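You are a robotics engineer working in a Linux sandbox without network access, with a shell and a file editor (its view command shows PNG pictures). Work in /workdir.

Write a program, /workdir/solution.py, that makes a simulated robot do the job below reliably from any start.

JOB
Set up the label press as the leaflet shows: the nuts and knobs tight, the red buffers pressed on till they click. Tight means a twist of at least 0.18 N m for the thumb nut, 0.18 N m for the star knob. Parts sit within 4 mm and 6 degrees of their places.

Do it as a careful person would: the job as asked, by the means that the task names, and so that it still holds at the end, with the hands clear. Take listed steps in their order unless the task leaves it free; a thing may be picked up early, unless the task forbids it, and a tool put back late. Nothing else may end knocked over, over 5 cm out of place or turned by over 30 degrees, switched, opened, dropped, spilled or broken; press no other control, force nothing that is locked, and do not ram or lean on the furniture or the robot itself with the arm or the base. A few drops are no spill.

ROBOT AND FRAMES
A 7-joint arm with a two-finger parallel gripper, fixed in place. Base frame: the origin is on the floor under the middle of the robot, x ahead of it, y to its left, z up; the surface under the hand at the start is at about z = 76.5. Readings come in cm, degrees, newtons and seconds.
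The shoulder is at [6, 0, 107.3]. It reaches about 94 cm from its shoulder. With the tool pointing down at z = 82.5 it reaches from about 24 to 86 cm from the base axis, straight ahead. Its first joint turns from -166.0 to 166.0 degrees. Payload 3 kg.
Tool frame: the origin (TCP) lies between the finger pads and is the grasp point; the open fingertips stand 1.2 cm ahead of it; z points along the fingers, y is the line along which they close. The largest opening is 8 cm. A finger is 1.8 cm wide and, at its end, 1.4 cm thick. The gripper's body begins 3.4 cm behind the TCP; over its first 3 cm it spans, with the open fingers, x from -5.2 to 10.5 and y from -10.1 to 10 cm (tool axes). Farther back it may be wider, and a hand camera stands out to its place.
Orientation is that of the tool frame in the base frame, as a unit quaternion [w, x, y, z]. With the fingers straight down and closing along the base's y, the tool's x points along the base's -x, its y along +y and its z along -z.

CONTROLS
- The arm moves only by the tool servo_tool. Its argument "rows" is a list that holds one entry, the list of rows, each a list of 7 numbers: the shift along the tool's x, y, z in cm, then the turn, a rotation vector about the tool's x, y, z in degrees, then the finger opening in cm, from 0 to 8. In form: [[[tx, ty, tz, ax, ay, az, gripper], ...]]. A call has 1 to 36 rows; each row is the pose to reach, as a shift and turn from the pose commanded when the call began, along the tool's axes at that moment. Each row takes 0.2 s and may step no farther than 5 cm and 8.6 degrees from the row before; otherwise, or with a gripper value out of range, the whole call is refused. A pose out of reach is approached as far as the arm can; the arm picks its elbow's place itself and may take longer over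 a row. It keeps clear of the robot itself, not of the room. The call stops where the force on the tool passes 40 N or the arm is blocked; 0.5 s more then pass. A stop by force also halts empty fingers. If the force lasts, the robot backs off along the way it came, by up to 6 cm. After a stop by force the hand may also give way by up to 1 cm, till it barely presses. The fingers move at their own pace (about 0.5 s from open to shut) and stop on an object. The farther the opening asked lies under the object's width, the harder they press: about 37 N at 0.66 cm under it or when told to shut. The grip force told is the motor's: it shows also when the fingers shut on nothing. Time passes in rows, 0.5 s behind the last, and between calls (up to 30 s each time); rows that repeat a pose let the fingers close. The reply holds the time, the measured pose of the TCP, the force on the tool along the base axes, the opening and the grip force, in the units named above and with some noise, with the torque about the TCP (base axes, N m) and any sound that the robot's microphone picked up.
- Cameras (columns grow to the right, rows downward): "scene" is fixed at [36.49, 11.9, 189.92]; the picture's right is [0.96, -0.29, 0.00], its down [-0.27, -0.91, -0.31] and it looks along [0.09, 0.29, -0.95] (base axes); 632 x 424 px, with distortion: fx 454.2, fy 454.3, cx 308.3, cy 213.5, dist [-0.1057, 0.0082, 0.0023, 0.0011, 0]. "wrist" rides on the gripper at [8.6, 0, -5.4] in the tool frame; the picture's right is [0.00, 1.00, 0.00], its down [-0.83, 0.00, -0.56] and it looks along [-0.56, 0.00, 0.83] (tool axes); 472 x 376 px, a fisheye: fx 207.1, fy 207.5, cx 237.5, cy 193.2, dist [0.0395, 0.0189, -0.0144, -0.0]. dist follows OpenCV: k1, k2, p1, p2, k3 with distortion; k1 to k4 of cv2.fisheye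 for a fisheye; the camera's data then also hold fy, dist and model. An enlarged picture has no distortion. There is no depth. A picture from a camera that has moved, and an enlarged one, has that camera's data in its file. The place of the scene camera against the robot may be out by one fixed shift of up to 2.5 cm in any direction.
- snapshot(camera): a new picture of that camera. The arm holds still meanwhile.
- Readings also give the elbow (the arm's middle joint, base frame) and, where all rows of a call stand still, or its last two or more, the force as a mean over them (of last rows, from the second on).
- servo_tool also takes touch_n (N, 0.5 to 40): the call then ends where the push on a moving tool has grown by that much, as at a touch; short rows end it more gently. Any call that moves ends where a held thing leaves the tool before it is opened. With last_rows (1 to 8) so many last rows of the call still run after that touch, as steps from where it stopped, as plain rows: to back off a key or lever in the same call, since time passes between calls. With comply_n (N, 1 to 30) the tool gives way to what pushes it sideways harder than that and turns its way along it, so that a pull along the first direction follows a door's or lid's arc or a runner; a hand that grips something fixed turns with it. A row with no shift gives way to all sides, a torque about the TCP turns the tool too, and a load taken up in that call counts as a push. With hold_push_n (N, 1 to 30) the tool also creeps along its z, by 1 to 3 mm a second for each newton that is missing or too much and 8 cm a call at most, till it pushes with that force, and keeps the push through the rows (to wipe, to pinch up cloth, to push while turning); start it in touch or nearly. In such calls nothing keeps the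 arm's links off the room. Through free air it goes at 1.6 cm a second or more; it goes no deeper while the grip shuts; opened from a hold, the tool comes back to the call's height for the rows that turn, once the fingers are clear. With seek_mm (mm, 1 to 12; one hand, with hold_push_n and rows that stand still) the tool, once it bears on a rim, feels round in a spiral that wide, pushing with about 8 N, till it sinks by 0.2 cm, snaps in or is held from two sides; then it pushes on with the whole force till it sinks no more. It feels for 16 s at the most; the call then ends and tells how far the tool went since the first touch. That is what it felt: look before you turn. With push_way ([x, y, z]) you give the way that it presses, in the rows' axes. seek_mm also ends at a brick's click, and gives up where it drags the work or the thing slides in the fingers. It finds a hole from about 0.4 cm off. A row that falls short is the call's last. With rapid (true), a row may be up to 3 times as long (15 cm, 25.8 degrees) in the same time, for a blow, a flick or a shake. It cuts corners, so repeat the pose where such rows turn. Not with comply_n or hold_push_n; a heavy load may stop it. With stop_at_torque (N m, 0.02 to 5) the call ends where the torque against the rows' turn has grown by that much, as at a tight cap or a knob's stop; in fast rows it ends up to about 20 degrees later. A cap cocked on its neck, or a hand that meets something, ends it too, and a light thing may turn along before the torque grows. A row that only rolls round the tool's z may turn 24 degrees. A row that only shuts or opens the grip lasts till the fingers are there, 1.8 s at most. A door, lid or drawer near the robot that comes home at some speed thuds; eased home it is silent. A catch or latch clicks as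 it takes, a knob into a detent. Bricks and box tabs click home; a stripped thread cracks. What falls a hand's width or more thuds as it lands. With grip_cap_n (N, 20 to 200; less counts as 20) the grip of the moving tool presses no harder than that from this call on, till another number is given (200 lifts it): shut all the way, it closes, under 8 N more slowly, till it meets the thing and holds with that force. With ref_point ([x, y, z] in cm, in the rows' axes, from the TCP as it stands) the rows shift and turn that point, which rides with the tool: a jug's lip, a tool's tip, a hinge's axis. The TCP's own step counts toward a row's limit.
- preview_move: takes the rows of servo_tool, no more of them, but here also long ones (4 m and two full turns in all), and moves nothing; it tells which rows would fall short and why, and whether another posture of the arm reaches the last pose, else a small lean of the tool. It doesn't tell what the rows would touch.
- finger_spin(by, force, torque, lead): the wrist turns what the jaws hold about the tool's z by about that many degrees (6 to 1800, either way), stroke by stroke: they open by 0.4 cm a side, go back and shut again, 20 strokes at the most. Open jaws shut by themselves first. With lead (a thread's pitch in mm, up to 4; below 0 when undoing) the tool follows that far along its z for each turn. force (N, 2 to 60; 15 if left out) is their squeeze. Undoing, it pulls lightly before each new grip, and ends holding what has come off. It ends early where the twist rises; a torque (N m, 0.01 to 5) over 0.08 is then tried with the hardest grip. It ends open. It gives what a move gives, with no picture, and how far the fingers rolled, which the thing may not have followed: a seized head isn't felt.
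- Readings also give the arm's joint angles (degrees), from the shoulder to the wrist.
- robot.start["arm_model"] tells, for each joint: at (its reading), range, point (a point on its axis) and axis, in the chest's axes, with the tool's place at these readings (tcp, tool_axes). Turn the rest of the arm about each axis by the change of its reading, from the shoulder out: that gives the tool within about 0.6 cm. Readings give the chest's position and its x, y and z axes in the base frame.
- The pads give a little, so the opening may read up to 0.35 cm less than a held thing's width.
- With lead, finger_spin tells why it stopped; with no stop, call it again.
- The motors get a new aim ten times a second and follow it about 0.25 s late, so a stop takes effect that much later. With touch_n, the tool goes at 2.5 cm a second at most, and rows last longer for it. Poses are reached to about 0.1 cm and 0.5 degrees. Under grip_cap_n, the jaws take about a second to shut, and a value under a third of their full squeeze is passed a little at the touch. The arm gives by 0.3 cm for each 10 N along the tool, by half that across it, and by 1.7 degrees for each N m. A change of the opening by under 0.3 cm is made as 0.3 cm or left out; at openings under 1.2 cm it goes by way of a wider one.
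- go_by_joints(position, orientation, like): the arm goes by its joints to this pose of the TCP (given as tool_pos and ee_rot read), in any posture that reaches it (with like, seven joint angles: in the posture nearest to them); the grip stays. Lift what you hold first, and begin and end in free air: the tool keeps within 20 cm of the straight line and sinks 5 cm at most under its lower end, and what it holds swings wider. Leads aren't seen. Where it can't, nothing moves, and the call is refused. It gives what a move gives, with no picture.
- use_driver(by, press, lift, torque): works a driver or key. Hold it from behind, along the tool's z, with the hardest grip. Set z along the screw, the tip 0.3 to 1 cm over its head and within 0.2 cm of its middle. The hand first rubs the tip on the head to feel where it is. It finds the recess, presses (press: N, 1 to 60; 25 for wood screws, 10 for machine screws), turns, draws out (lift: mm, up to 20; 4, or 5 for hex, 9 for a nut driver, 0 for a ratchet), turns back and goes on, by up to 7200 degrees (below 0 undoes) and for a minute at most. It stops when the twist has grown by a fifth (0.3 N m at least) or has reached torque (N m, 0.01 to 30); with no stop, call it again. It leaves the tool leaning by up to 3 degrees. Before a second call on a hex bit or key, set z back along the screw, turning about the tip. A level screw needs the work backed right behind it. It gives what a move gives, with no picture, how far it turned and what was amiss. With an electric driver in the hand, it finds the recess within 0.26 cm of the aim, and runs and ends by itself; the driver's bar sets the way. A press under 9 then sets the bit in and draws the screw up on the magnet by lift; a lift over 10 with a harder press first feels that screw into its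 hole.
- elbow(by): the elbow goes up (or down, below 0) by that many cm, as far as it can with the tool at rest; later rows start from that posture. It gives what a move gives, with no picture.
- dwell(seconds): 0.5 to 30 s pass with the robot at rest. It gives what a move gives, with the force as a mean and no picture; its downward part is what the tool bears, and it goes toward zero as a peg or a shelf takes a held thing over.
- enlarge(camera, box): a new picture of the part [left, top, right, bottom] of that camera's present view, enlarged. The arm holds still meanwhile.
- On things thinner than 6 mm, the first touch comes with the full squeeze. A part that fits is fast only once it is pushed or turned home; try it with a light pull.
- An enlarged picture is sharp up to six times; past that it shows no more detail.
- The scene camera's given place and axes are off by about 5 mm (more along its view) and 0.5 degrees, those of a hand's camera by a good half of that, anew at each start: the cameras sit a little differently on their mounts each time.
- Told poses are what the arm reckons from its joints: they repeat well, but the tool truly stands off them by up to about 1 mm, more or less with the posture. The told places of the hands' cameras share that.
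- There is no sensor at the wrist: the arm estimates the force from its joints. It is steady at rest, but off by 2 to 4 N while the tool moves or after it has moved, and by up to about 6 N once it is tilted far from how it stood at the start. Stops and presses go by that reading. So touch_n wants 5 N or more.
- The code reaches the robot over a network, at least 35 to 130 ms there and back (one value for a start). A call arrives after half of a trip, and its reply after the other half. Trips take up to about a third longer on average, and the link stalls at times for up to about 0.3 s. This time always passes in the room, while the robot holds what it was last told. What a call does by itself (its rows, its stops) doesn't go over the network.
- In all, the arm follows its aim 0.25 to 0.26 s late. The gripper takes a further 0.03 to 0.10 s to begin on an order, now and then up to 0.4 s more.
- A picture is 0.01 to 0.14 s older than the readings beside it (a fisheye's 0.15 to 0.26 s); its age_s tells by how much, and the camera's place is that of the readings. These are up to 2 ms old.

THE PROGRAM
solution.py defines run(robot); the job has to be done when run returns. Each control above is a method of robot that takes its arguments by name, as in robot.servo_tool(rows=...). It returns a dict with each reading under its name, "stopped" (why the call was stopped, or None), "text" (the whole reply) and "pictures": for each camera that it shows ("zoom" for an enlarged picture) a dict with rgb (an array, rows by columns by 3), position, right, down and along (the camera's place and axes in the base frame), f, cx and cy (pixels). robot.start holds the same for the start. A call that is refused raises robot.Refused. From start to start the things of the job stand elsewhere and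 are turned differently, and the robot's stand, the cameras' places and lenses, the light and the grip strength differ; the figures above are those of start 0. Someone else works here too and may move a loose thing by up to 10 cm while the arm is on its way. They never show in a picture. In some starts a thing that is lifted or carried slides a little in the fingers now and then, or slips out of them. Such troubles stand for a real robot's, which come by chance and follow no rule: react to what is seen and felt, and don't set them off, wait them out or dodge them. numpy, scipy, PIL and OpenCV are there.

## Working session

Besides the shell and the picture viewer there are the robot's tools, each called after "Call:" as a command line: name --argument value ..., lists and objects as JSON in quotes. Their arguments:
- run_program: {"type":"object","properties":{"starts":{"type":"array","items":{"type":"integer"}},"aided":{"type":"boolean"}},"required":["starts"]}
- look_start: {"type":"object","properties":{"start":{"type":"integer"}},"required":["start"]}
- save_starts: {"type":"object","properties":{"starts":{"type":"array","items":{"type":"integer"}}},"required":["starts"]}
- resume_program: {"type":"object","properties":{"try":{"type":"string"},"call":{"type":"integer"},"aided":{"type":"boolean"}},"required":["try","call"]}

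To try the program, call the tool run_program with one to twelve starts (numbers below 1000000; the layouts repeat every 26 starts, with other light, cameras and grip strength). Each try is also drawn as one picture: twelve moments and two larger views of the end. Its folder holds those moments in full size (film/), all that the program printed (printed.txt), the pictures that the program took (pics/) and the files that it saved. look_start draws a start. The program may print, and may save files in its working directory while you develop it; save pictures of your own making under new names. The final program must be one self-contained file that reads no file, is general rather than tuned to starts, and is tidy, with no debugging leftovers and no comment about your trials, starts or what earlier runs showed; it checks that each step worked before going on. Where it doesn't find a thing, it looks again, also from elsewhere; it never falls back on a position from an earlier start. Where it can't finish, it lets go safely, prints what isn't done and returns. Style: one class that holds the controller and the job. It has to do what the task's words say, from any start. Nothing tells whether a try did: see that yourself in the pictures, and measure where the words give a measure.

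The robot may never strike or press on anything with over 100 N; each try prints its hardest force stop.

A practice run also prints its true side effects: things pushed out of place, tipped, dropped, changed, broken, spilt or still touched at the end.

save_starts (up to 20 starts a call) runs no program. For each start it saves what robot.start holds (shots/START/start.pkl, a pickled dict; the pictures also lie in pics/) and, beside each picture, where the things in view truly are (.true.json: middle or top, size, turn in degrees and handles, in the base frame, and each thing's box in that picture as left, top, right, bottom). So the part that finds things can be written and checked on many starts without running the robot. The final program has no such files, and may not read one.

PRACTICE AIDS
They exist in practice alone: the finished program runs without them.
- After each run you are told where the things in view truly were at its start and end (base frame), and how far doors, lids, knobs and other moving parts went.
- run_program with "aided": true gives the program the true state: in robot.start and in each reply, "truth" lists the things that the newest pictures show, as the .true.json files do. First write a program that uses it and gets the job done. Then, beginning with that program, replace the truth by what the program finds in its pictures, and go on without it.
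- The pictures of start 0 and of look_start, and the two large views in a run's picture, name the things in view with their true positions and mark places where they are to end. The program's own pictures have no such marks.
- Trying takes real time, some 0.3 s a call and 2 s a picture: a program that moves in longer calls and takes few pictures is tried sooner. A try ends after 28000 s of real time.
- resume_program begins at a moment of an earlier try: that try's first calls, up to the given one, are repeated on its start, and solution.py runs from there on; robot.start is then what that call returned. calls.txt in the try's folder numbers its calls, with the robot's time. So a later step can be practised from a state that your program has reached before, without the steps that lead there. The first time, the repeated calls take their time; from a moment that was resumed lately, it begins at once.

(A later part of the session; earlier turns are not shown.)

```bash
cd /workdir && cat src/a_geo.py && cat src/b_models.py
```

```text
import contextlib
import functools
import itertools
from types import SimpleNamespace as Record

import cv2
import numpy as np
from scipy.spatial import ConvexHull
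from scipy.spatial.transform import Rotation

# ---------------------------------------------------------------- frames
# Lengths are in cm and angles in degrees. A pose is a 4 x 4 matrix.


def pose(shift=(0, 0, 0), turn=(0, 0, 0)):
    out = np.eye(4)
    out[:3, :3] = Rotation.from_rotvec(turn, degrees=True).as_matrix()
    out[:3, 3] = shift
    return out


def upright(x, y, z, yaw=0.0):
    return pose((x, y, z), (0, 0, yaw))


def inverse(T):
    out = np.eye(4)
    out[:3, :3] = T[:3, :3].T
    out[:3, 3] = -T[:3, :3].T @ T[:3, 3]
    return out


def about(point, turn):
    """The motion that turns things about a point."""
    return pose(point, turn) @ pose(-np.asarray(point))


def turned_only(T):
    out = T.copy()
    out[:3, 3] = 0
    return out


def apply(T, points):
    return np.asarray(points, float) @ T[:3, :3].T + T[:3, 3]


def turn_of(T):
    return Rotation.from_matrix(T[:3, :3]).as_rotvec(degrees=True)


def unit(v):
    v = np.asarray(v, float)
    return v / np.maximum(np.linalg.norm(v, axis=-1, keepdims=True), 1e-9)


def turn_between(a, b):
    """The least turn that takes one direction to another."""
    return unit(np.cross(a, b)) * np.degrees(np.arctan2(np.linalg.norm(np.cross(a, b)), a @ b))


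def heading(v):
    return float(np.degrees(np.arctan2(v[1], v[0])))


def wrap(angle, period=360.0):
    return (angle + period / 2) % period - period / 2


# ---------------------------------------------------------------- cameras

GAMMA = 2.2


def make_view(picture):
    """A picture with its camera: T is the camera's pose (right, down, along)."""
    axes = np.array([picture["right"], picture["down"], picture["along"]], float).T
    u, _, vt = np.linalg.svd(axes)
    T = np.eye(4)
    T[:3, :3], T[:3, 3] = u @ vt, picture["position"]
    light = cv2.GaussianBlur(picture["rgb"].astype(np.float32) ** GAMMA, (0, 0), 0.7)
    return Record(rgb=picture["rgb"], light=light, T=T, hand=[], lens=picture.get("model"), dist=picture.get("dist"),
                  f=np.array([picture["f"], picture.get("fy", picture["f"])]),
                  c=np.array([picture["cx"], picture["cy"]]))


def to_pixels(view, v):
    """Pixels of points given in the camera's axes."""
    if view.lens == "fisheye":
        r = np.maximum(np.hypot(v[..., 0], v[..., 1]), 1e-9)
        a = np.arctan2(r, v[..., 2])
        bent = np.where(a < 1.09, a * np.polyval([*view.dist[::-1], 1.0], a * a), 3.0)
        return view.c + view.f * v[..., :2] * (bent / r)[..., None]
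    xy = v[..., :2] / np.maximum(v[..., 2:], 1e-3)
    if view.lens == "radial":
        k1, k2, p1, p2, k3 = view.dist
        x, y = xy[..., 0], xy[..., 1]
        r2 = x * x + y * y
        gain = np.where(r2 < 1.5, 1 + r2 * (k1 + r2 * (k2 + r2 * k3)), 1.0)
        xy = np.stack([x * gain + 2 * p1 * x * y + p2 * (r2 + 2 * x * x),
                       y * gain + p1 * (r2 + 2 * y * y) + 2 * p2 * x * y], -1)
    return view.c + view.f * xy


def project(view, points):
    return to_pixels(view, apply(inverse(view.T), points))


def in_picture(view, pixels, margin=0):
    h, w = view.rgb.shape[:2]
    return ((pixels >= margin) & (pixels <= np.array([w, h]) - 1 - margin)).all(-1)


def sample(image, pixels):
    flat = np.clip(pixels, -1e4, 1e4).astype(np.float32).reshape(pixels.shape[0], -1, 2)
    out = cv2.remap(image, flat[..., 0], flat[..., 1], cv2.INTER_LINEAR, borderMode=cv2.BORDER_REPLICATE)
    return out.reshape(pixels.shape[:-1] + image.shape[2:])


# ---------------------------------------------------------------- shapes
# A shape holds points on its sharp edges (with the edges' directions), its round
# sides (whose outline depends on the eye) and the convex solids that it is made of.

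SPACING = 0.15


def shape(*pieces, edges=(), sides=(), solids=()):
    return Record(edges=[*edges] + [e for p in pieces for e in p.edges],
                  sides=[*sides] + [s for p in pieces for s in p.sides],
                  solids=[*solids] + [s for p in pieces for s in p.solids])


def moved(T, item):
    R = T[:3, :3]
    return shape(edges=[(apply(T, p), t @ R.T) for p, t in item.edges],
                 sides=[(apply(T, a), apply(T, b), ra, rb) for a, b, ra, rb in item.sides],
                 solids=[Record(corners=apply(T, s.corners), normals=s.normals @ R.T,
                                offsets=s.offsets + s.normals @ R.T @ T[:3, 3]) for s in item.solids])


def line(a, b, trim=0.12):
    a, b = np.array(a, float), np.array(b, float)
    length = np.linalg.norm(b - a)
    count = int(np.clip(length / SPACING + 0.37, 3, 40))
    points = a + np.linspace(trim, length - trim, count)[:, None] * unit(b - a)
    return shape(edges=[(points, np.tile(unit(b - a), (count, 1)))])


def loop(x, y, z, radius):
    """A level closed edge; radius is a number or a function of the angle."""
    at = radius if callable(radius) else lambda angle: radius + 0 * angle
    count = int(np.clip(2 * np.pi * at(0.0) / SPACING, 24, 60))
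    angle = (np.arange(count) + 0.5) * 2 * np.pi / count

    def point(a):
        return np.column_stack([x + at(a) * np.cos(a), y + at(a) * np.sin(a), z + 0 * a])
    return shape(edges=[(point(angle), unit(point(angle + 0.01) - point(angle - 0.01)))])


def frame(xs, ys, z, trim=0.12):
    corners = [(xs[0], ys[0], z), (xs[1], ys[0], z), (xs[1], ys[1], z), (xs[0], ys[1], z)]
    return shape(*[line(a, b, trim) for a, b in zip(corners, corners[1:] + corners[:1])])


def solid(corners):
    """The convex body round some points, without marked edges."""
    corners = np.array(corners, float)
    faces = np.unique(ConvexHull(corners).equations.round(6) + 0.0, axis=0)
    return shape(solids=[Record(corners=corners, normals=faces[:, :3], offsets=-faces[:, 3])])


def brick(xs, ys, zs):
    return solid(list(itertools.product(xs, ys, zs)))


def box(xs, ys, zs, trim=0.12):
    posts = [line((x, y, zs[0]), (x, y, zs[1])) for x in xs for y in ys] if trim < 0.3 else []
    return shape(brick(xs, ys, zs), frame(xs, ys, zs[0], trim), frame(xs, ys, zs[1], trim), *posts)


def cushion(xs, ys, zs, radius):
    """A box with rounded edges."""
    core = [np.array(c) for c in itertools.product(*[(a + radius, b - radius) for a, b in (xs, ys, zs)])]
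    sides = [(a, b, radius, radius) for a, b in itertools.combinations(core, 2) if (a != b).sum() == 1]
    return shape(solid([c + radius * way for c in core for way in (*np.eye(3), *-np.eye(3))]), sides=sides)


def drum(x, y, zs, radius, top=None):
    """An upright cylinder, or a cone if it has another radius at its top, without marked edges."""
    return solid([(x + r * np.cos(angle), y + r * np.sin(angle), z)
                  for r, z in zip((radius, top or radius), zs) for angle in np.arange(12) * np.pi / 6])


def rod(x, y, zs, radius, top=None):
    side = (np.array([x, y, zs[0]], float), np.array([x, y, zs[1]], float), radius, top or radius)
    return shape(drum(x, y, zs, radius, top), sides=[side])


def skin(boxes, grow, spacing):
    """Points all over the faces of some boxes."""
    out = []
    for spans in boxes:
        ticks = [np.linspace(a - grow, b + grow, int((b - a + 2 * grow) / spacing) + 2) for a, b in spans]
        grid = np.stack(np.meshgrid(*ticks, indexing="ij"), -1)
        inner = np.zeros(grid.shape[:3], bool)
        inner[1:-1, 1:-1, 1:-1] = True
        out.append(grid[~inner])
    return np.vstack(out)


def body_points(item):
    """Points all over a shape's convex pieces."""
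    out = []
    for s in item.solids:
        points = skin([list(zip(s.corners.min(0), s.corners.max(0)))], 0, 0.3)
        out += [s.corners, points[(points @ s.normals.T < s.offsets + 0.02).all(1)]]
    return np.vstack(out)


def outline(item, eye):
    """Points and directions of all edges of a shape, for an eye given in the shape's frame."""
    points, tangents = [p for p, _ in item.edges], [t for _, t in item.edges]
    for a, b, ra, rb in item.sides:
        axis, length = unit(b - a), np.linalg.norm(b - a)
        away = (eye - a) - ((eye - a) @ axis) * axis
        lean = (ra + (rb - ra) * ((eye - a) @ axis) / length) / max(np.linalg.norm(away), 1e-6)
        if abs(lean) < 0.95:
            share = np.linspace(0.08, 0.92, int(np.clip(length / SPACING + 0.37, 3, 20)))[:, None]
            for sign in (1, -1):
                out = lean * unit(away) + sign * np.sqrt(1 - lean ** 2) * np.cross(axis, unit(away))
                points.append((a + ra * out) * (1 - share) + (b + rb * out) * share)
                tangents.append(np.tile(unit(b - a + (rb - ra) * out), (len(share), 1)))
    return np.vstack(points), np.vstack(tangents)


def hidden(points, eye, solids, grow):
    """Which points lie behind or inside the solids, each grown by that much."""
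    out = np.zeros(len(points), bool)
    rays = eye - points
    for s in solids:
        gap, rate = s.offsets + grow - points @ s.normals.T, rays @ s.normals.T
        reach = gap / np.where(np.abs(rate) < 1e-9, 1e-9, rate)
        enter = np.where(rate <= -1e-9, reach, 0).max(1).clip(0)
        out |= enter < np.where(rate > -1e-9, reach, 1).min(1).clip(None, 1)
    return out


# ---------------------------------------------------------------- fitting shapes to pictures


def find_edges(view, item, T, reach, screens=()):
    """Looks for the visible edges of a shape at pose T within reach (cm) of where they should be."""
    eye = apply(inverse(T), view.T[:3, 3])
    points, tangents = outline(item, eye)
    world = apply(T, points)
    pixels = project(view, world)
    seen = in_picture(view, pixels, 4) & ~hidden(points, eye, item.solids, -0.02)
    seen &= ~hidden(world, view.T[:3, 3], screens, 0.08)
    along = project(view, apply(T, points + 0.01 * tangents)) - pixels
    scale = view.f[0] / apply(inverse(view.T), world)[:, 2].clip(1)
    index = np.flatnonzero(seen & (np.linalg.norm(along, axis=1) > 0.002 * scale))
    along, pixels, scale = unit(along[index]), pixels[index], scale[index]
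    across = along[:, ::-1] * (1, -1)
    found = Record(view=view, index=index, points=points[index], across=across, scale=scale,
                   pixels=pixels, strength=np.zeros(len(index)))
    if len(index) == 0:
        return found
    span = np.clip(reach * scale, 2.0, 60.0)
    steps = np.arange(-np.ceil(span.max()) - 2, np.ceil(span.max()) + 2.1, 0.5)
    grid = (pixels[:, None, None] + steps[None, :, None, None] * across[:, None, None]
            + np.array([-2.0, -1.0, 0.0, 1.0, 2.0])[None, None, :, None] * along[:, None, None])
    light = sample(view.light, grid).mean(2)
    slope, contrast = (np.linalg.norm(p[:, 4:] - p[:, :-4], axis=2) for p in (light, np.sqrt(light ** (1 / GAMMA) + 8)))
    steps = steps[2:-2]
    peak = (slope >= np.roll(slope, 1, 1)) & (slope >= np.roll(slope, -1, 1)) & (np.abs(steps) <= span[:, None])
    merit = peak * np.minimum(contrast, 2.0 + 0.1 * contrast) * np.exp(-(steps / span[:, None]) ** 2)
    best, rows = merit.argmax(1).clip(1, len(steps) - 2), np.arange(len(index))
    left, middle, right = (slope[rows, best + k] for k in (-1, 0, 1))
    offset = steps[best] + 0.25 * np.clip((left - right) / np.minimum(left - 2 * middle + right, -1e-6), -1, 1)
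    found.pixels = pixels + offset[:, None] * across
    found.strength = np.where(merit[rows, best] > 0, np.clip((contrast[rows, best] - 0.3) / 0.9, 0, 1), 0)
    return found


def fit(views, item, T, spread, reaches, axes=np.eye(3), screens=(), mount_spread=None):
    """Fits the pose of a shape to its edges in pictures, and with mount_spread the camera's mount too.

    spread says how far the pose may be off: shifts along the axes, then turns about them.
    The result's support is the share of the visible edges that were found in their place, and its evidence
    is how many more were found than missed.
    """
    sigma = np.maximum(np.r_[spread, np.zeros(6) if mount_spread is None else mount_spread], 1e-5)
    start, cameras, x = T, [view.T for view in views], np.zeros(12)
    for reach in reaches:
        normal, pull, found, total = np.diag(sigma ** -2.0), -x / sigma ** 2, 0.0, 0
        for view in views:
            edges = find_edges(view, item, T, reach, [*screens, *view.hand])
            world = apply(T, edges.points)
            local = apply(inverse(view.T), world)
            misses = [((to_pixels(view, local + step) - edges.pixels) * edges.across).sum(1) / edges.scale
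                      for step in np.vstack([np.zeros(3), 1e-3 * np.eye(3)])]
            miss, slope = misses[0], (np.array(misses[1:]) - misses[0]).T / 1e-3
            outward = slope @ view.T[:3, :3].T
            rates = np.hstack([outward @ axes, np.radians(np.cross(world - T[:3, 3], outward)) @ axes,
                               -slope, -np.radians(np.cross(local, slope))])
            weight = edges.strength / (1 + (miss / np.maximum(reach / 2, 0.8 / edges.scale)) ** 2) ** 2
            weight *= 10 / max(len(miss), 40) / (0.015 ** 2 + (0.25 / edges.scale) ** 2)
            normal += (rates.T * weight) @ rates
            pull -= (rates.T * weight) @ miss
            found += edges.strength @ (np.abs(miss) < 0.04 + 0.7 / edges.scale)
            total += len(miss)
        x += np.linalg.solve(normal, pull)
        T = pose(start[:3, 3] + axes @ x[:3], axes @ x[3:6]) @ turned_only(start)
        if mount_spread is not None:
            for view, camera in zip(views, cameras):
                view.T = camera @ pose(x[6:9], x[9:])
    return Record(T=T, support=found / max(total, 1), found=found, evidence=2 * found - total,
                  change=x[:6],  # dev
                  mount=pose(x[6:9], x[9:]))


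# ---------------------------------------------------------------- the press and its parts
# The board's frame lies in the middle of its top, with x along it and y toward the hinge.
# A part's frame lies in the middle of its underside.

BOARD_THICKNESS = 2.0
SIDES = (1, -1)


def span(half, middle=0.0):
    return middle - half, middle + half


def pin(x, y, zs, radius, tip, chamfer):
    return shape(rod(x, y, (zs[0], zs[1] - chamfer), radius), loop(x, y, zs[1], tip))


def holes(places, z, radius):
    return shape(*[loop(x, y, z, radius) for x, y in places])


def disc(zs, radius):
    return shape(rod(0, 0, zs, radius), loop(0, 0, zs[0], radius), loop(0, 0, zs[1], radius))


def board_shape():
    pieces = [brick(span(18.46), span(13.46), (-BOARD_THICKNESS, 0)), frame(span(18.46), span(13.46), 0, 1.2),
              box(span(4.97), (3.43, 4.59), (0, 1.15)),
              drum(-15.2, -3, (0, 0.91), 2.59), loop(-15.2, -3, 0.91, 2.59), loop(-15.2, -3, 0.91, 2.12)]
    for s in SIDES:
        pieces += [holes([(16.79 * s, 11.77), (16.79 * s, -11.81)], 0.12, 0.685), loop(10.84 * s, -6.02, 0, 0.44),
                   pin(8.5 * s, 11.4, (0, 4.65), 0.3, 0.25, 0.05), pin(8.5 * s, 7.6, (0, 3.8), 0.3, 0.17, 0.12),
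                   pin(4.3 * s, -3, (0, 1.1), 0.4, 0.277, 0.12), pin(7 * s, -10.5, (0, 0.9), 0.3, 0.175, 0.12),
                   box(span(0.445, 15.2 + 0.855 * s), span(4.8, -3), (0, 1.6))]
    return shape(*pieces)


def block_shape():
    pieces = [brick(span(1.1), span(3.1), (0, 1.58)), frame(span(1.1), span(3.1), 0),
              holes([(0, 1.9), (0, -1.9)], 3.0, 0.33)]
    for s in SIDES:
        pieces += [brick(span(1.1), (0.65 * s, 3.1 * s), (0, 2.96)), line((-1.1, 3.1 * s, 2.96), (1.1, 3.1 * s, 2.96)),
                   line((1.1 * s, -0.65, 1.58), (1.1 * s, 0.65, 1.58))]
        for x in span(1.1):
            pieces += [line((x, 0.8 * s, 2.96), (x, 3.1 * s, 2.96)), line((x, 3.1 * s, 0), (x, 3.1 * s, 2.96)),
                       line((x, 0.65 * s, 1.58), (x, 0.65 * s, 2.8))]
    return shape(*pieces)


def arm_shape():
    lying = pose((0, 2.8, 0.9), (0, 90, 0))
    pieces = [box(span(7.27), (1.55, 3.85), (0, 1.8)), brick(span(6), (-3.82, 1.55), (0, 0.56))]
    pieces += [line((-6, -3.82, z), (6, -3.82, z)) for z in (0, 0.56)]
    for s in SIDES:
        pieces += [moved(lying, shape(rod(0, 0, sorted((7.27 * s, 10 * s)), 0.5), loop(0, 0, 10 * s, 0.5))),
                   pin(3.5 * s, -2.2, (0.56, 3.8), 0.3, 0.25, 0.05)]
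        pieces += [line((6 * s, -3.82, z), (6 * s, 1.55, z)) for z in (0, 0.56)]
    return shape(*pieces)


def screen_shape():
    bars = [brick(span(10), ys, (0, 1.55)) for ys in ((-8.6, -6.62), (6.38, 8.6))]
    bars += [brick((8 * s, 10 * s), span(8.6), (0, 1.55)) for s in SIDES]
    return shape(*bars, brick(span(8), (-6.62, 6.38), (0, 0.08)), frame(span(10), span(8.6), 0),
                 frame(span(10), span(8.6), 1.55), frame(span(8), (-6.62, 6.38), 1.55),
                 frame(span(7.02), (-5.69, 5.47), 0.08), holes([(3.5, 7.5), (-3.5, 7.5)], 1.58, 0.335))


def knob_shape():
    def lobes(angle):
        return 1.375 + 0.133 * np.cos(5 * angle)
    return shape(drum(0, 0, (0.6, 1.8), 1.3), loop(0, 0, 1.8, lobes), loop(0, 0, 0.6, lobes),
                 loop(0, 0, 1.8, 0.33), loop(0, 0, 0, 0.33), disc((0, 0.6), 0.8))


def slab(half_x, half_y, height, places, radius, trim=0.12):
    return shape(box(span(half_x), span(half_y), (0, height), trim), holes(places, height, radius),
                 holes(places, 0, radius))


def leaflet_shape(low, high):
    """A level slice of the leaflet's wedge; its frame lies in the middle of its front foot."""
    corners = [(21 * s, y, z) for s in SIDES for z in (low, high) for y in (0.51 * z, 19.3 - 0.21 * z)]
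    return shape(solid(corners), *[line(corners[i], corners[j]) for i, j in ((0, 4), (0, 1), (0, 2), (4, 5), (4, 6))])


def grip(point, across, width, depth, cost=0.0):
    """A place to take a thing: the fingers close along across (None: any way square to its axis) on that width.

    The faces that they meet reach as far as depth round the point.
    """
    return Record(point=np.array(point, float), across=across, width=width, depth=depth, cost=cost)


def kind(name, item, colours, period, falls=(), grips=(), bulk=None):
    """A kind of thing. It looks the same every period degrees (0: round) and may lie turned by each of falls.

    It is looked for by the colours before the comma and may show those behind it too.
    """
    corners = np.vstack([s.corners for s in item.solids])
    middle = (corners.min(0) + corners.max(0)) / 2
    rests = []
    for turn in [(0, 0, 0), *falls]:
        turned = pose(turn=turn) @ pose(-middle)
        rests.append(Record(T=pose((0, 0, -apply(turned, corners)[:, 2].min())) @ turned,
                            period=period if np.linalg.norm(turn) in (0, 180) else 360))
    return Record(name=name, shape=item, solids=(bulk or item).solids, period=period, rests=rests, grips=grips,
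                  overturns=[OVER, (0, 180, 0)] if OVER in falls else [],
                  key=colours.split(",")[0].split(), colours=colours.replace(",", "").split(), corners=corners,
                  middle=middle, size=np.ptp(corners, axis=0), points=body_points(item) if grips else None)


X, Y, Z = np.eye(3)
OVER, ON_X, ON_Y = (180, 0, 0), (0, 90, 0), (90, 0, 0)
BOARD = kind("board", board_shape(), "board", 180)
BOARD_RIM = frame(span(18.46), span(13.46), 0, 1.2)
STAND = kind("stand", box(span(8.5), span(1.8), (0, 1.85)), "wood, brown", 180)
LEAFLET = kind("leaflet", leaflet_shape(0, 5), "white, grey board wood teal blue", 360,
               bulk=shape(*[leaflet_shape(z, z + 2.2) for z in np.arange(0, 26, 2.2)]))
PARTS = {part.name: part for part in (
    kind("screen", screen_shape(), "blue, wood yellow board", 360, (),
         [grip((0, 7.49, 0.8), Y, 2.2, 0.8), grip((0, -7.61, 0.8), Y, 2.0, 0.8, 6)]
         + [grip((9 * s, y, 0.8), X, 2.0, 0.8, 6 + abs(y) / 4) for s in SIDES for y in (0, -4, 4)]),
    kind("arm", arm_shape(), "teal, white grey", 360, (OVER,),
         [grip((x, 2.7, 1.0), Y, 2.3, 0.85, abs(x)) for x in (0, 3, -3)]),
    kind("platen", slab(5.5, 2.8, 1.56, [(4.3, 0), (-4.3, 0)], 0.44, 0.6), "white, grey", 180, (ON_Y,),
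         [grip((x, 0, 0.8), Y, 5.6, 0.8, abs(x)) for x in (0, 2.5, -2.5, 4.6, -4.6)]),
    kind("clamp", slab(5.5, 1.0, 0.98, [(3.5, 0), (-3.5, 0)], 0.33), "white, grey", 180, (ON_Y,),
         [grip((x, 0, 0.5), Y, 2.0, 0.55, abs(x)) for x in (0, 3, -3, 4.8, -4.8)]),
    kind("squeegee", shape(cushion(span(4), span(0.89), (2.05, 5.42), 0.44), box(span(4), span(0.28), (0, 2.6))),
         "brown green, wood", 180, (ON_Y,), [grip((x, 0, 4.0), Y, 1.8, 1.2, abs(x)) for x in (0, 1.5, -1.5, 3, -3)]),
    kind("block", block_shape(), "teal", 180, (OVER, ON_X, ON_Y),
         [grip((0, 0, 1.7), Y, 6.2, 1.1), grip((0, 0, 1.3), X, 2.2, 0.4, 0.5)]
         + [grip((0, y * s, 1.7), X, 2.2, 1.1, cost) for s in SIDES for y, cost in ((1.9, 1), (2.9, 7))]),
    kind("pot", shape(rod(0, 0, (0, 3.2), 1.98), loop(0, 0, 0, 1.98), disc((3.2, 4.18), 2.1)), "white blue, grey",
         0, (OVER, ON_X), [grip((0, 0, 3.2), None, 4.2, 1.0)]),
    kind("strap", slab(1.1, 3.1, 0.98, [(0, 1.9), (0, -1.9)], 0.33), "white, grey", 180, (ON_X,),
         [grip((0, 0, 0.5), Y, 6.2, 0.55), grip((0, 0, 0.5), X, 2.2, 0.55, 0.2)]
         + [grip((0, y * s, 0.5), X, 2.2, 0.55, cost) for s in SIDES for y, cost in ((1.9, 1.5), (2.9, 7))]),
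    kind("peg", shape(disc((0, 1.35), 0.4), rod(0, 0, (1.35, 4.55), 0.75), rod(0, 0, (4.55, 5.4), 0.75, 0.4),
                      loop(0, 0, 1.35, 0.75), loop(0, 0, 5.4, 0.4)), "yellow", 0, (ON_X,),
         [grip((0, 0, 3.3), None, 1.5, 0.75), grip((0, 0, 4.35), None, 1.5, 0.75, 2), grip((0, 0, 2.7), Z, 5.4, 0.4, 5)]),
    kind("knob", knob_shape(), "grey", 72, (OVER, ON_X),
         [grip((0, 0, 1.2), upright(0, 0, 0, yaw)[:3, 0], 2.8, 0.6) for yaw in range(0, 360, 72)]),
    kind("nut", shape(disc((0.52, 1.52), 1.24), disc((0, 0.52), 0.8), holes([(0, 0)], 1.52, 0.33),
                      holes([(0, 0)], 0, 0.33)), "yellow", 0, (OVER, ON_X), [grip((0, 0, 1.0), None, 2.55, 0.5)]),
    kind("buffer", shape(disc((0, 1.8), 0.8), holes([(0, 0)], 0, 0.3)), "red", 0, (OVER, ON_X),
         [grip((0, 0, 1.2), None, 1.6, 0.6), grip((0, 0, 0.6), None, 1.6, 0.6, 2)]),
)}

# The leaflet's steps: a part, what it sits on, and its place (x, y, z, yaw) in that thing's frame.
STEPS = [
    *[("block", "board", (8.5 * s, 9.5, 0, 0)) for s in SIDES],
    ("arm", "board", (0, 6.7, 1.2, 0)),
    *[("strap", "board", (8.5 * s, 9.5, 3.0, 0)) for s in SIDES],
    *[("nut", "board", (8.5 * s, 11.4, 4.0, 0)) for s in SIDES],
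    ("platen", "board", (0, -3, 0, 0)),
    *[("buffer", "board", (7 * s, -10.5, 0, 0)) for s in SIDES],
    *[("peg", "board", (10.84 * s, -6.02, -1.35, 0)) for s in SIDES],
    ("screen", "arm", (0, -9.7, 0.6, 0)),
    ("clamp", "arm", (0, -2.2, 2.2, 0)),
    *[("knob", "arm", (3.5 * s, -2.2, 3.2, 0)) for s in SIDES],
    ("pot", "board", (-15.2, -3, 0, 0)),
    ("squeegee", "board", (15.2, -3, 0, 90)),
]


# ---------------------------------------------------------------- the hand and the arm

LENS = np.array([[0, -0.8271, -0.562, 8.63], [1, 0, 0, 0], [0, -0.562, 0.8271, -5.37], [0, 0, 0, 1]])
SHOULDER = np.array([6.0, 0.0, 107.3])
UPPER_ARM, FOREARM = 32.7, 39.3
WRIST_REACH = 71.6
ROLL_SPAN = 155.0
CLEAR_SIGHT = 14.0
PICTURE_SIZE = np.array([472, 376])
PALM = np.s_[345:372, 150:320]


def hand_pose(point, yaw, tilt=0.0):
    """The tool at a point, its camera side toward yaw and raised by tilt, the fingers closing level."""
    return upright(*point, yaw) @ pose(turn=(0, -tilt, 0)) @ pose(turn=(180, 0, 0))


def hand_yaw(T):
    return heading(T[:3, 1]) + 90.0


def hand_tilt(T):
    return heading((-T[2, 2], T[2, 0]))


def hand_lean(T):
    return float(np.degrees(np.arccos(np.clip(-T[2, 2], -1, 1))))


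def finger_boxes(opening):
    """The fingers from their tips back, as spans along the tool's x, y and z."""
    steps = [(-0.15, 1.45, -1.0, 1.2), (0.8, 2.0, -1.7, -0.2), (1.2, 2.6, -2.5, -1.0), (1.6, 3.2, -3.4, -1.8)]
    return [(span(0.95), sorted((s * (opening / 2 + a), s * (opening / 2 + b))), (top, tip))
            for s in SIDES for a, b, top, tip in steps]


BODY_BOXES = [(span(2.7), span(10.2), (-5.5, -3.4)), (span(3.3), span(10.2), (-10.5, -5.5)),
              ((-5.2, -2.4), span(2.2), (-8.0, -3.4)), ((6.7, 10.6), span(1.7), (-8.5, -3.4)),
              ((3.0, 8.0), span(1.2), (-11.0, -6.0)), (span(5.0), span(5.0), (-27.0, -10.5))]


@functools.lru_cache(None)
def finger_skin(opening):
    return skin(finger_boxes(opening), 0.05, 0.35)


BODY_SKIN = np.vstack([skin(BODY_BOXES[:-1], 0.3, 0.7), skin(BODY_BOXES[-1:], 0.5, 1.5)])
HOUSING_SKIN = 6.5 * unit(skin([(span(1), span(1), span(1))], 0, 0.25))


def wrist_of(T):
    """The middle of the wrist for a tool pose, and the hand's roll against the arm (0: camera toward the base)."""
    along = T[:3, 2]
    back = T[:3, 3] - 20.7 * along
    outward = unit((back - SHOULDER) - ((back - SHOULDER) @ along) * along)
    roll = heading((-outward @ T[:3, 0], np.cross(outward, T[:3, 0]) @ along))
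    return back - 8.8 * outward, wrap(roll - 45.0) + 45.0


def overbend(T, wrist):
    """By how much the hand points farther up than the forearm; the wrist bends only a little that way."""
    way = wrist - SHOULDER
    length = np.clip(np.linalg.norm(way), 10, UPPER_ARM + FOREARM - 0.1)
    opening = np.arccos((FOREARM ** 2 + length ** 2 - UPPER_ARM ** 2) / (2 * FOREARM * length))
    droop = opening - np.arctan2(way[2], np.hypot(*way[:2])) + np.radians(12.1)
    return float(np.degrees(np.arcsin(T[:3, 2] @ (np.sin(droop) * unit(way * (1, 1, 0)) + np.cos(droop) * Z))))


def in_reach(T, slack=0.0):
    wrist, roll = wrist_of(T)
    return (26 < np.linalg.norm(wrist - SHOULDER) < WRIST_REACH + slack and abs(roll - 45) < ROLL_SPAN + 20 * slack
            and overbend(T, wrist) < 22 + 20 * slack)


def between(start, goal, pace=4.3):
    """Poses from after start to goal, pace apart at most, turning the way round that the last joint allows."""
    swing = wrap(heading(goal[:3, 3] - SHOULDER) - heading(start[:3, 3] - SHOULDER))
    rough = swing + wrist_of(goal)[1] - wrist_of(start)[1]
    turn = rough + wrap(hand_yaw(goal) - hand_yaw(start) - rough)
    rest = turn_of(inverse(pose(turn=(0, 0, turn)) @ start) @ goal)
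    shift = goal[:3, 3] - start[:3, 3]
    count = int(max(np.linalg.norm(shift) / pace, (abs(turn) + np.linalg.norm(rest)) / 7.5)) + 1
    return [pose(start[:3, 3] + share * shift, (0, 0, share * turn)) @ turned_only(start) @ pose(turn=share * rest)
            for share in np.arange(1, count + 1) / count]


def raised(T, height):
    return pose((0, 0, height)) @ T


# ---------------------------------------------------------------- room to move
# A relief is a map of the heights of everything on the table.

CELL = 0.25
MAP_CORNER = np.array([-70.0, -130.0])
MAP_SIZE = (1040, 820)


def paint(size, outlines):
    mask = np.zeros(size, np.uint8)
    for corners in outlines:
        cv2.fillConvexPoly(mask, cv2.convexHull(np.clip(16 * corners, -4e5, 4e5).astype(np.int32)), 1, shift=4)
    return mask


def disk(radius):
    return cv2.getStructuringElement(cv2.MORPH_ELLIPSE, (2 * int(radius + 0.5) + 1,) * 2)


def relief_of(things, floor):
    relief = np.full(MAP_SIZE, floor, np.float32)
    for corners in sorted((apply(t.T, s.corners) for t in things for s in t.part.solids), key=lambda c: c[:, 2].max()):
        hull = cv2.convexHull((16 * (corners[:, :2] - MAP_CORNER) / CELL).astype(np.int32))
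        cv2.fillConvexPoly(relief, hull, max(floor, corners[:, 2].max()), shift=4)
    return relief


def map_cells(points):
    column, row = np.moveaxis(np.rint((points[..., :2] - MAP_CORNER) / CELL).astype(int), -1, 0)
    return row.clip(0, MAP_SIZE[0] - 1), column.clip(0, MAP_SIZE[1] - 1)


def headroom(relief, points):
    return float((points[:, 2] - relief[map_cells(points)]).min())


def hand_points(T, opening):
    return np.vstack([apply(T, finger_skin(round(opening, 1))), apply(T, BODY_SKIN), wrist_of(T)[0] + HOUSING_SKIN])
```

```bash
cd /workdir && cat src/c_vision.py
```

```text
# ---------------------------------------------------------------- finding things
# A colour is log red/green, log blue/green and log green, each against the table's.

PALETTE = {
    "table": [(0, 0, 0), (0.02, -0.03, -0.3), (0.02, -0.05, -0.6)],
    "board": [(-0.09, -0.07, 0.8), (-0.06, -0.13, 0.3)],
    "white": [(-0.2, 0.22, 1.05), (-0.15, 0.15, 0.6)],
    "grey": [(-0.19, 0.2, 0), (-0.19, 0.22, -0.7), (-0.13, 0.15, -1.4)],
    "teal": [(-0.7, 0.17, 0.2), (-0.8, 0.1, -0.6), (-0.5, 0.1, -1.2)],
    "yellow": [(0, -1.1, 0.8), (0, -0.5, 0.8), (0.13, -0.7, -0.2)],
    "wood": [(0.06, -0.2, 0.7), (0.16, -0.33, 0.1), (0.22, -0.4, -0.6)],
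    "red": [(0.7, 0, -0.3), (0.9, 0, -1.2)],
    "blue": [(-0.85, 0.7, 0.1), (-0.1, 0.55, -1.5)],
    "brown": [(0.12, -0.04, -0.55), (0.25, -0.15, -1.0), (0.3, -0.1, -1.6)],
    "green": [(-1.0, -0.55, -0.4), (-0.45, -0.3, -0.9)],
}
SHADE_WEIGHTS = np.array([1.0, 1.0, 0.22])
SHADES = np.vstack(list(PALETTE.values())) * SHADE_WEIGHTS
SHADE_NAMES = np.array([name for name, shades in PALETTE.items() for _ in shades])
TABLE_ON_WHITE = np.array([0.18, -0.2, -0.6])


def log_colours(rgb):
    red, green, blue = np.moveaxis(np.log(rgb + 8.0), -1, 0)
    return np.stack([red - green, blue - green, green], -1)


def top_view(view, middle, half, cell, table_colour):
    """The picture laid on a level plane round a point, with each cell's nearest shade."""
    ticks = np.arange(-half, half, cell)
    x, y = np.meshgrid(middle[0] + ticks, middle[1] + ticks)
    pixels = project(view, np.stack([x, y, np.full(x.shape, middle[2])], -1))
    top = Record(view=view, eye=view.T[:3, 3], corner=np.array([x[0, 0], y[0, 0]]), z=middle[2], cell=cell,
                 size=x.shape, seen=in_picture(view, pixels))
    top.seen &= ~shadow(top, view.hand, np.eye(4))
    colours = log_colours(sample(cv2.GaussianBlur(view.rgb.astype(np.float32), (0, 0), 0.6), pixels)) - table_colour
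    bare = top.seen & (np.hypot(colours[..., 0], colours[..., 1]) < 0.05)
    if bare.sum() > 0.03 * top.seen.sum():
        colours[..., 2] -= np.median(colours[bare, 2])
    top.shades = ((colours * SHADE_WEIGHTS) @ SHADES.T - (SHADES ** 2).sum(1) / 2).argmax(-1)
    return top


def coloured(top, colours):
    return np.isin(SHADE_NAMES, colours)[top.shades] & top.seen


def cells(top, points):
    """Where points appear in a top view."""
    scale = (top.eye[2] - top.z) / np.maximum(top.eye[2] - points[..., 2:], 0.2)
    return (top.eye[:2] + (points[..., :2] - top.eye[:2]) * scale - top.corner) / top.cell


def shadow(top, solids, T):
    return paint(top.size, [cells(top, apply(T, s.corners)) for s in solids]) > 0


def in_view(top, thing):
    """Whether all of a thing would show in a top view."""
    at = np.rint(cells(top, apply(thing.T, thing.part.corners))).astype(int)
    return bool(((at > 5) & (at < top.size[0] - 5)).all() and grown(top, ~top.seen, 0.5)[at[:, 1], at[:, 0]].sum() == 0)


def grown(top, mask, margin):
    return cv2.dilate(mask.astype(np.uint8), disk(margin / top.cell)) > 0


def slide(grid, solids, T, reach, rim):
    """Shifts a pose to where its outline holds the highest scores and a rim round it the lowest."""
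    outlines = [cells(grid, apply(T, s.corners)) for s in solids]
    rim, reach = int(rim / grid.cell) + 1, int(reach / grid.cell) + 1
    low = np.floor(np.vstack(outlines).min(0)) - rim
    size = (np.vstack(outlines).max(0) - low + rim + 2).astype(int).clip(1, 400)
    inside = paint(size[::-1], [o - low for o in outlines])
    template = (1.5 * inside - 0.5 * cv2.dilate(inside, disk(rim))).astype(np.float32)
    patch = cv2.warpAffine(grid.score, np.column_stack([np.eye(2), reach - low]), (size + 2 * reach).tolist(),
                           flags=cv2.INTER_NEAREST)
    _, best, _, at = cv2.minMaxLoc(cv2.matchTemplate(patch, template, cv2.TM_CCORR))
    out = T.copy()
    out[:2, 3] += (np.array(at) - reach) * grid.cell * (grid.eye[2] - T[2, 3]) / (grid.eye[2] - grid.z)
    return best / max(np.abs(template).sum(), 1), out


def score_grid(top, part, taken):
    """How well each cell suits a thing's colours, in cells as coarse as its size allows."""
    score = np.where(coloured(top, part.colours), np.where(taken, 0.2, 1.0), -1.0 * top.seen).astype(np.float32)
    factor = int(np.clip(np.sqrt(np.prod(np.sort(part.size)[1:])) / 22, top.cell, 0.5) / top.cell)
    return Record(eye=top.eye, z=top.z, cell=top.cell * factor, corner=top.corner + top.cell * (factor - 1) / 2,
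                  score=cv2.resize(score, None, fx=1 / factor, fy=1 / factor, interpolation=cv2.INTER_AREA))


def matches(grid, part, rest, seed, level):
    """The few poses near a seed at which a thing's outline fits the scores best, with their merits."""
    height = level + apply(rest.T, part.middle)[2]
    x, y = grid.eye[:2] + (seed - grid.eye[:2]) * (grid.eye[2] - height) / (grid.eye[2] - grid.z)
    length, solids = part.size.max(), part.shape.solids
    step, rim = np.clip(120 / length, 9, 18), max(0.3, 0.04 * length)
    found = [slide(grid, solids, upright(x, y, level, yaw) @ rest.T, 0.4 * length, rim)
             for yaw in np.arange(0, max(rest.period, 1), step)]
    peaks = [m for i, m in enumerate(found) if m[0] >= max(0.2, found[i - 1][0], found[(i + 1) % len(found)][0])]
    out = []
    for _, T in sorted(peaks, key=lambda m: -m[0])[:4]:
        turns = step * np.linspace(-0.5, 0.5, 5) if rest.period else [0]
        out.append(max((slide(grid, solids, about(apply(T, part.middle), turn * Z) @ T, 0.5 + 0.1 * length, rim)
                        for turn in turns), key=lambda m: m[0]))
    return [m for m in out if m[0] > max(o[0] for o in out) - 0.12]


def seeds(top, part, taken):
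    """Places at which to try a thing: the middles of the patches of its colour, several in a large patch."""
    mask = (coloured(top, part.key) & ~taken).astype(np.uint8)
    mask = cv2.morphologyEx(cv2.morphologyEx(mask, cv2.MORPH_OPEN, disk(0.2 / top.cell)), cv2.MORPH_CLOSE, disk(3))
    count, patches = cv2.connectedComponents(mask)
    thin, middling, long = np.sort(part.size)
    for k in range(1, count):
        points = top.corner + np.argwhere(patches == k)[:, ::-1] * top.cell
        area, extent = len(points) * top.cell ** 2, np.ptp(points, axis=0) + top.cell
        if area > max(0.2 * thin * long, 0.12 * middling * long) and extent.max() < 25 + 1.5 * long:
            tile = ((points - points.min(0)) / extent * np.ceil(extent / (1.5 * long))).astype(int) @ (1000, 1)
            yield from (points[tile == t].mean(0) for t in np.unique(tile) if (tile == t).mean() > 0.03)


def find_board(top):
    """The pose in which the board's outline fits a top view best, but for a half turn."""
    grid = score_grid(top, BOARD, np.zeros(top.size, bool))
    middle = top.corner + top.cell * top.size[0] / 2
    return max((slide(grid, BOARD.solids[:1], upright(*middle, top.z, yaw), top.cell * top.size[0] / 2 - 20, 2)
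                for yaw in range(0, 180, 3)), key=lambda m: m[0])


def find_leaflet(top, board):
    """Fits the leaflet to the white foot that faces the board from behind."""
    grid = score_grid(top, LEAFLET, shadow(top, BOARD.solids, board))
    foot = brick(span(21), (0, 3), (0, 0.1)).solids
    _, T = max((slide(grid, foot, board @ upright(0, 26, -BOARD_THICKNESS, yaw), 16, 3) for yaw in range(-40, 41, 2)),
               key=lambda m: m[0])
    return max((fit([top.view], LEAFLET.shape, T @ upright(x, y, 0), (2, 2, 0, 0, 0, 4), (0.9, 0.6, 0.4, 0.2))
                for x in (0, -1.2, 1.2) for y in (0, -1)), key=lambda fitted: fitted.support)


def off_table(top):
    """The cells beyond the table's edges."""
    ground = cv2.morphologyEx(coloured(top, ["table", "board"]).astype(np.uint8), cv2.MORPH_OPEN, disk(0.5 / top.cell))
    if not ground.any():
        return np.ones(top.size, bool)
    return ~grown(top, paint(top.size, [cv2.findNonZero(ground)[:, 0]]), 1.0)


def judge(top, thing, taken, screens, spread=(0.5, 0.5, 0, 0, 0, 8)):
    """Fits a thing to the edges and rates it from 0 to 1 by them and by its colours."""
    fitted = fit([top.view], thing.part.shape, thing.T, spread, (0.4, 0.25, 0.15, 0.1), screens=screens)
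    cover = shadow(top, thing.part.shape.solids, fitted.T)
    mine = coloured(top, thing.part.colours) & ~taken
    rim = grown(top, cover, 0.7) & ~grown(top, cover, 0.25)
    filled = mine[cover].sum() / max((cover & ~taken & top.seen).sum(), 0.6 * cover.sum(), 1)
    spilt = (mine & coloured(top, thing.part.key) | ~top.seen)[rim].sum() / max(rim.sum(), 1)
    quality = fitted.support ** 0.4 * filled * (1 - spilt) ** 2
    return Record(part=thing.part, T=fitted.T, quality=float(quality), cover=cover, fixed=False)


def recognise(top, parts, taken, levels_at, screens, rivals):
    """The things of these kinds in a top view, outside the cells that are taken by known things.

    Rivals are earlier findings, which stand unless something fits their cells better.
    """
    taken, things = taken.copy(), []

    def accept(tries, least):
        for thing in sorted(tries, key=lambda t: -t.quality ** 4 * t.cover.sum()):
            if thing.quality > least and taken[thing.cover].mean() < 0.45:
                things.append(thing)
                taken[grown(top, thing.cover, 0.25)] = True

    doubtful = []
    for fallen, part in itertools.product((False, True), parts):
        rests = part.rests[1:] if fallen else part.rests[:1]
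        tries, places = [], list(seeds(top, part, taken)) if rests else []
        grid = score_grid(top, part, taken) if places else None
        for seed, rest in itertools.product(places, rests):
            for level in levels_at(seed, 4.0):
                tries += [judge(top, Record(part=part, T=T), taken, screens)
                          for merit, T in matches(grid, part, rest, seed, level)
                          if merit > 0.35 and level in levels_at(apply(T, part.middle)[:2], 0.0)]
        for thing in tries:
            thing.quality -= 0.08 * fallen
        tries += [thing for thing in rivals if thing.part is part and not fallen]
        accept(tries, 0.8)
        doubtful += tries
    accept(doubtful, 0.5)
    return things


def likeness(top, part, known):
    """How well each cell suits a part's colours, given the known things that may hide it or look like it."""
    like, unlike = 0.5 * coloured(top, part.key) + 0.5 * coloured(top, part.colours), -1.0 * top.seen
    for thing in known:
        cover = shadow(top, thing.part.solids[thing.part is BOARD:], thing.T)
        unlike[cover] = -0.5
        if set(thing.part.key) & set(part.colours):
            like[cover] = np.minimum(like[cover], 0.3)
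    return np.pad(np.where(like > 0, like, unlike)[1:-1, 1:-1], 1)


def find_propped(part, tops, known, floor, screens, hints, random):
    """The pose in which a part fits pictures from several sides best, however it lies among the known things.

    A crowd of random poses climbs toward the part's colours; the best of them are then fitted to the edges.
    """
    relief, scores = relief_of(known, floor), [likeness(top, part, known) for top in tops]
    cloud = random.choice(part.points, 100) - part.middle
    largest = np.prod(np.sort(cloud.std(0))[1:])

    def rate(clouds, by_area=False):
        merits = -1.5 * (clouds[..., 2] < relief[map_cells(clouds)] - 0.25).mean(-1)
        for top, score in zip(tops, scores):
            at = cells(top, clouds)
            column, row = np.moveaxis(np.rint(at).astype(int).clip(0, top.size[0] - 1), -1, 0)
            votes, spread = score[row, column].mean(-1), (at - at.mean(-2, keepdims=True)) * top.cell
            if by_area:
                area = np.sqrt(np.linalg.det(spread.swapaxes(-1, -2) @ spread / len(cloud)))
                votes = (votes + 0.3 * votes.clip(0) * area / largest) / 1.3
            merits = merits + votes / len(tops)
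        return merits

    width = tops[0].size[0] * tops[0].cell
    spots = (*tops[0].corner, floor) + random.random((200000, 3)) * (width, width, 9)
    spots = spots[np.argsort(-rate(spots[:, None]) - 0.1 * random.random(len(spots)))[:2000]]
    turns = Rotation.from_quat(random.normal(size=(len(spots), 4))).as_matrix()
    merits = np.full(len(spots), -9.0)
    for step in np.geomspace(1, 0.06, 90):
        new_spots = spots + step * random.normal(size=spots.shape) * (0.2 + part.size.max() / 15)
        new_turns = Rotation.from_rotvec(0.5 * step * random.normal(size=spots.shape)).as_matrix() @ turns
        new_merits = rate(new_spots[:, None] + cloud @ new_turns.swapaxes(1, 2), True)
        better = new_merits > merits
        spots[better], turns[better], merits[better] = new_spots[better], new_turns[better], new_merits[better]
        keep = np.argsort(-merits)[:max(30, int(0.95 * len(spots)))]
        spots, turns, merits = spots[keep], turns[keep], merits[keep]

    def refined(T):
        seen = fit([top.view for top in tops], part.shape, T, (0.4, 0.4, 0.4, 10, 10, 10), (0.5, 0.35, 0.25, 0.15, 0.1),
                   screens=screens)
        colour = rate(apply(seen.T, cloud + part.middle))
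        seen.merit = seen.support * min(1, seen.found / 70) * np.clip(0.5 + colour / 1.4, 0, 1) + 0.03 * seen.T[2, 2]
        return seen

    starts = [np.vstack([np.column_stack([R, spot - R @ part.middle]), (0, 0, 0, 1)]) for R, spot in zip(turns, spots)]
    best = max(map(refined, [*starts, *hints]), key=lambda seen: seen.merit)
    levelled = [about(apply(best.T, part.middle), turn_between(np.sign(axis[2]) * axis, Z)) @ best.T
                for axis in best.T[:3, :3].T]
    best = max([best, *map(refined, levelled)], key=lambda seen: seen.merit)
    for turn in [*90 * np.eye(3), *-90 * np.eye(3), *random.normal(0, 12, (12, 3)), *180 * np.eye(3), 24 * Z, 48 * Z]:
        best = max(best, refined(best.T @ about(part.middle, turn)), key=lambda seen: seen.merit)
    return best
```

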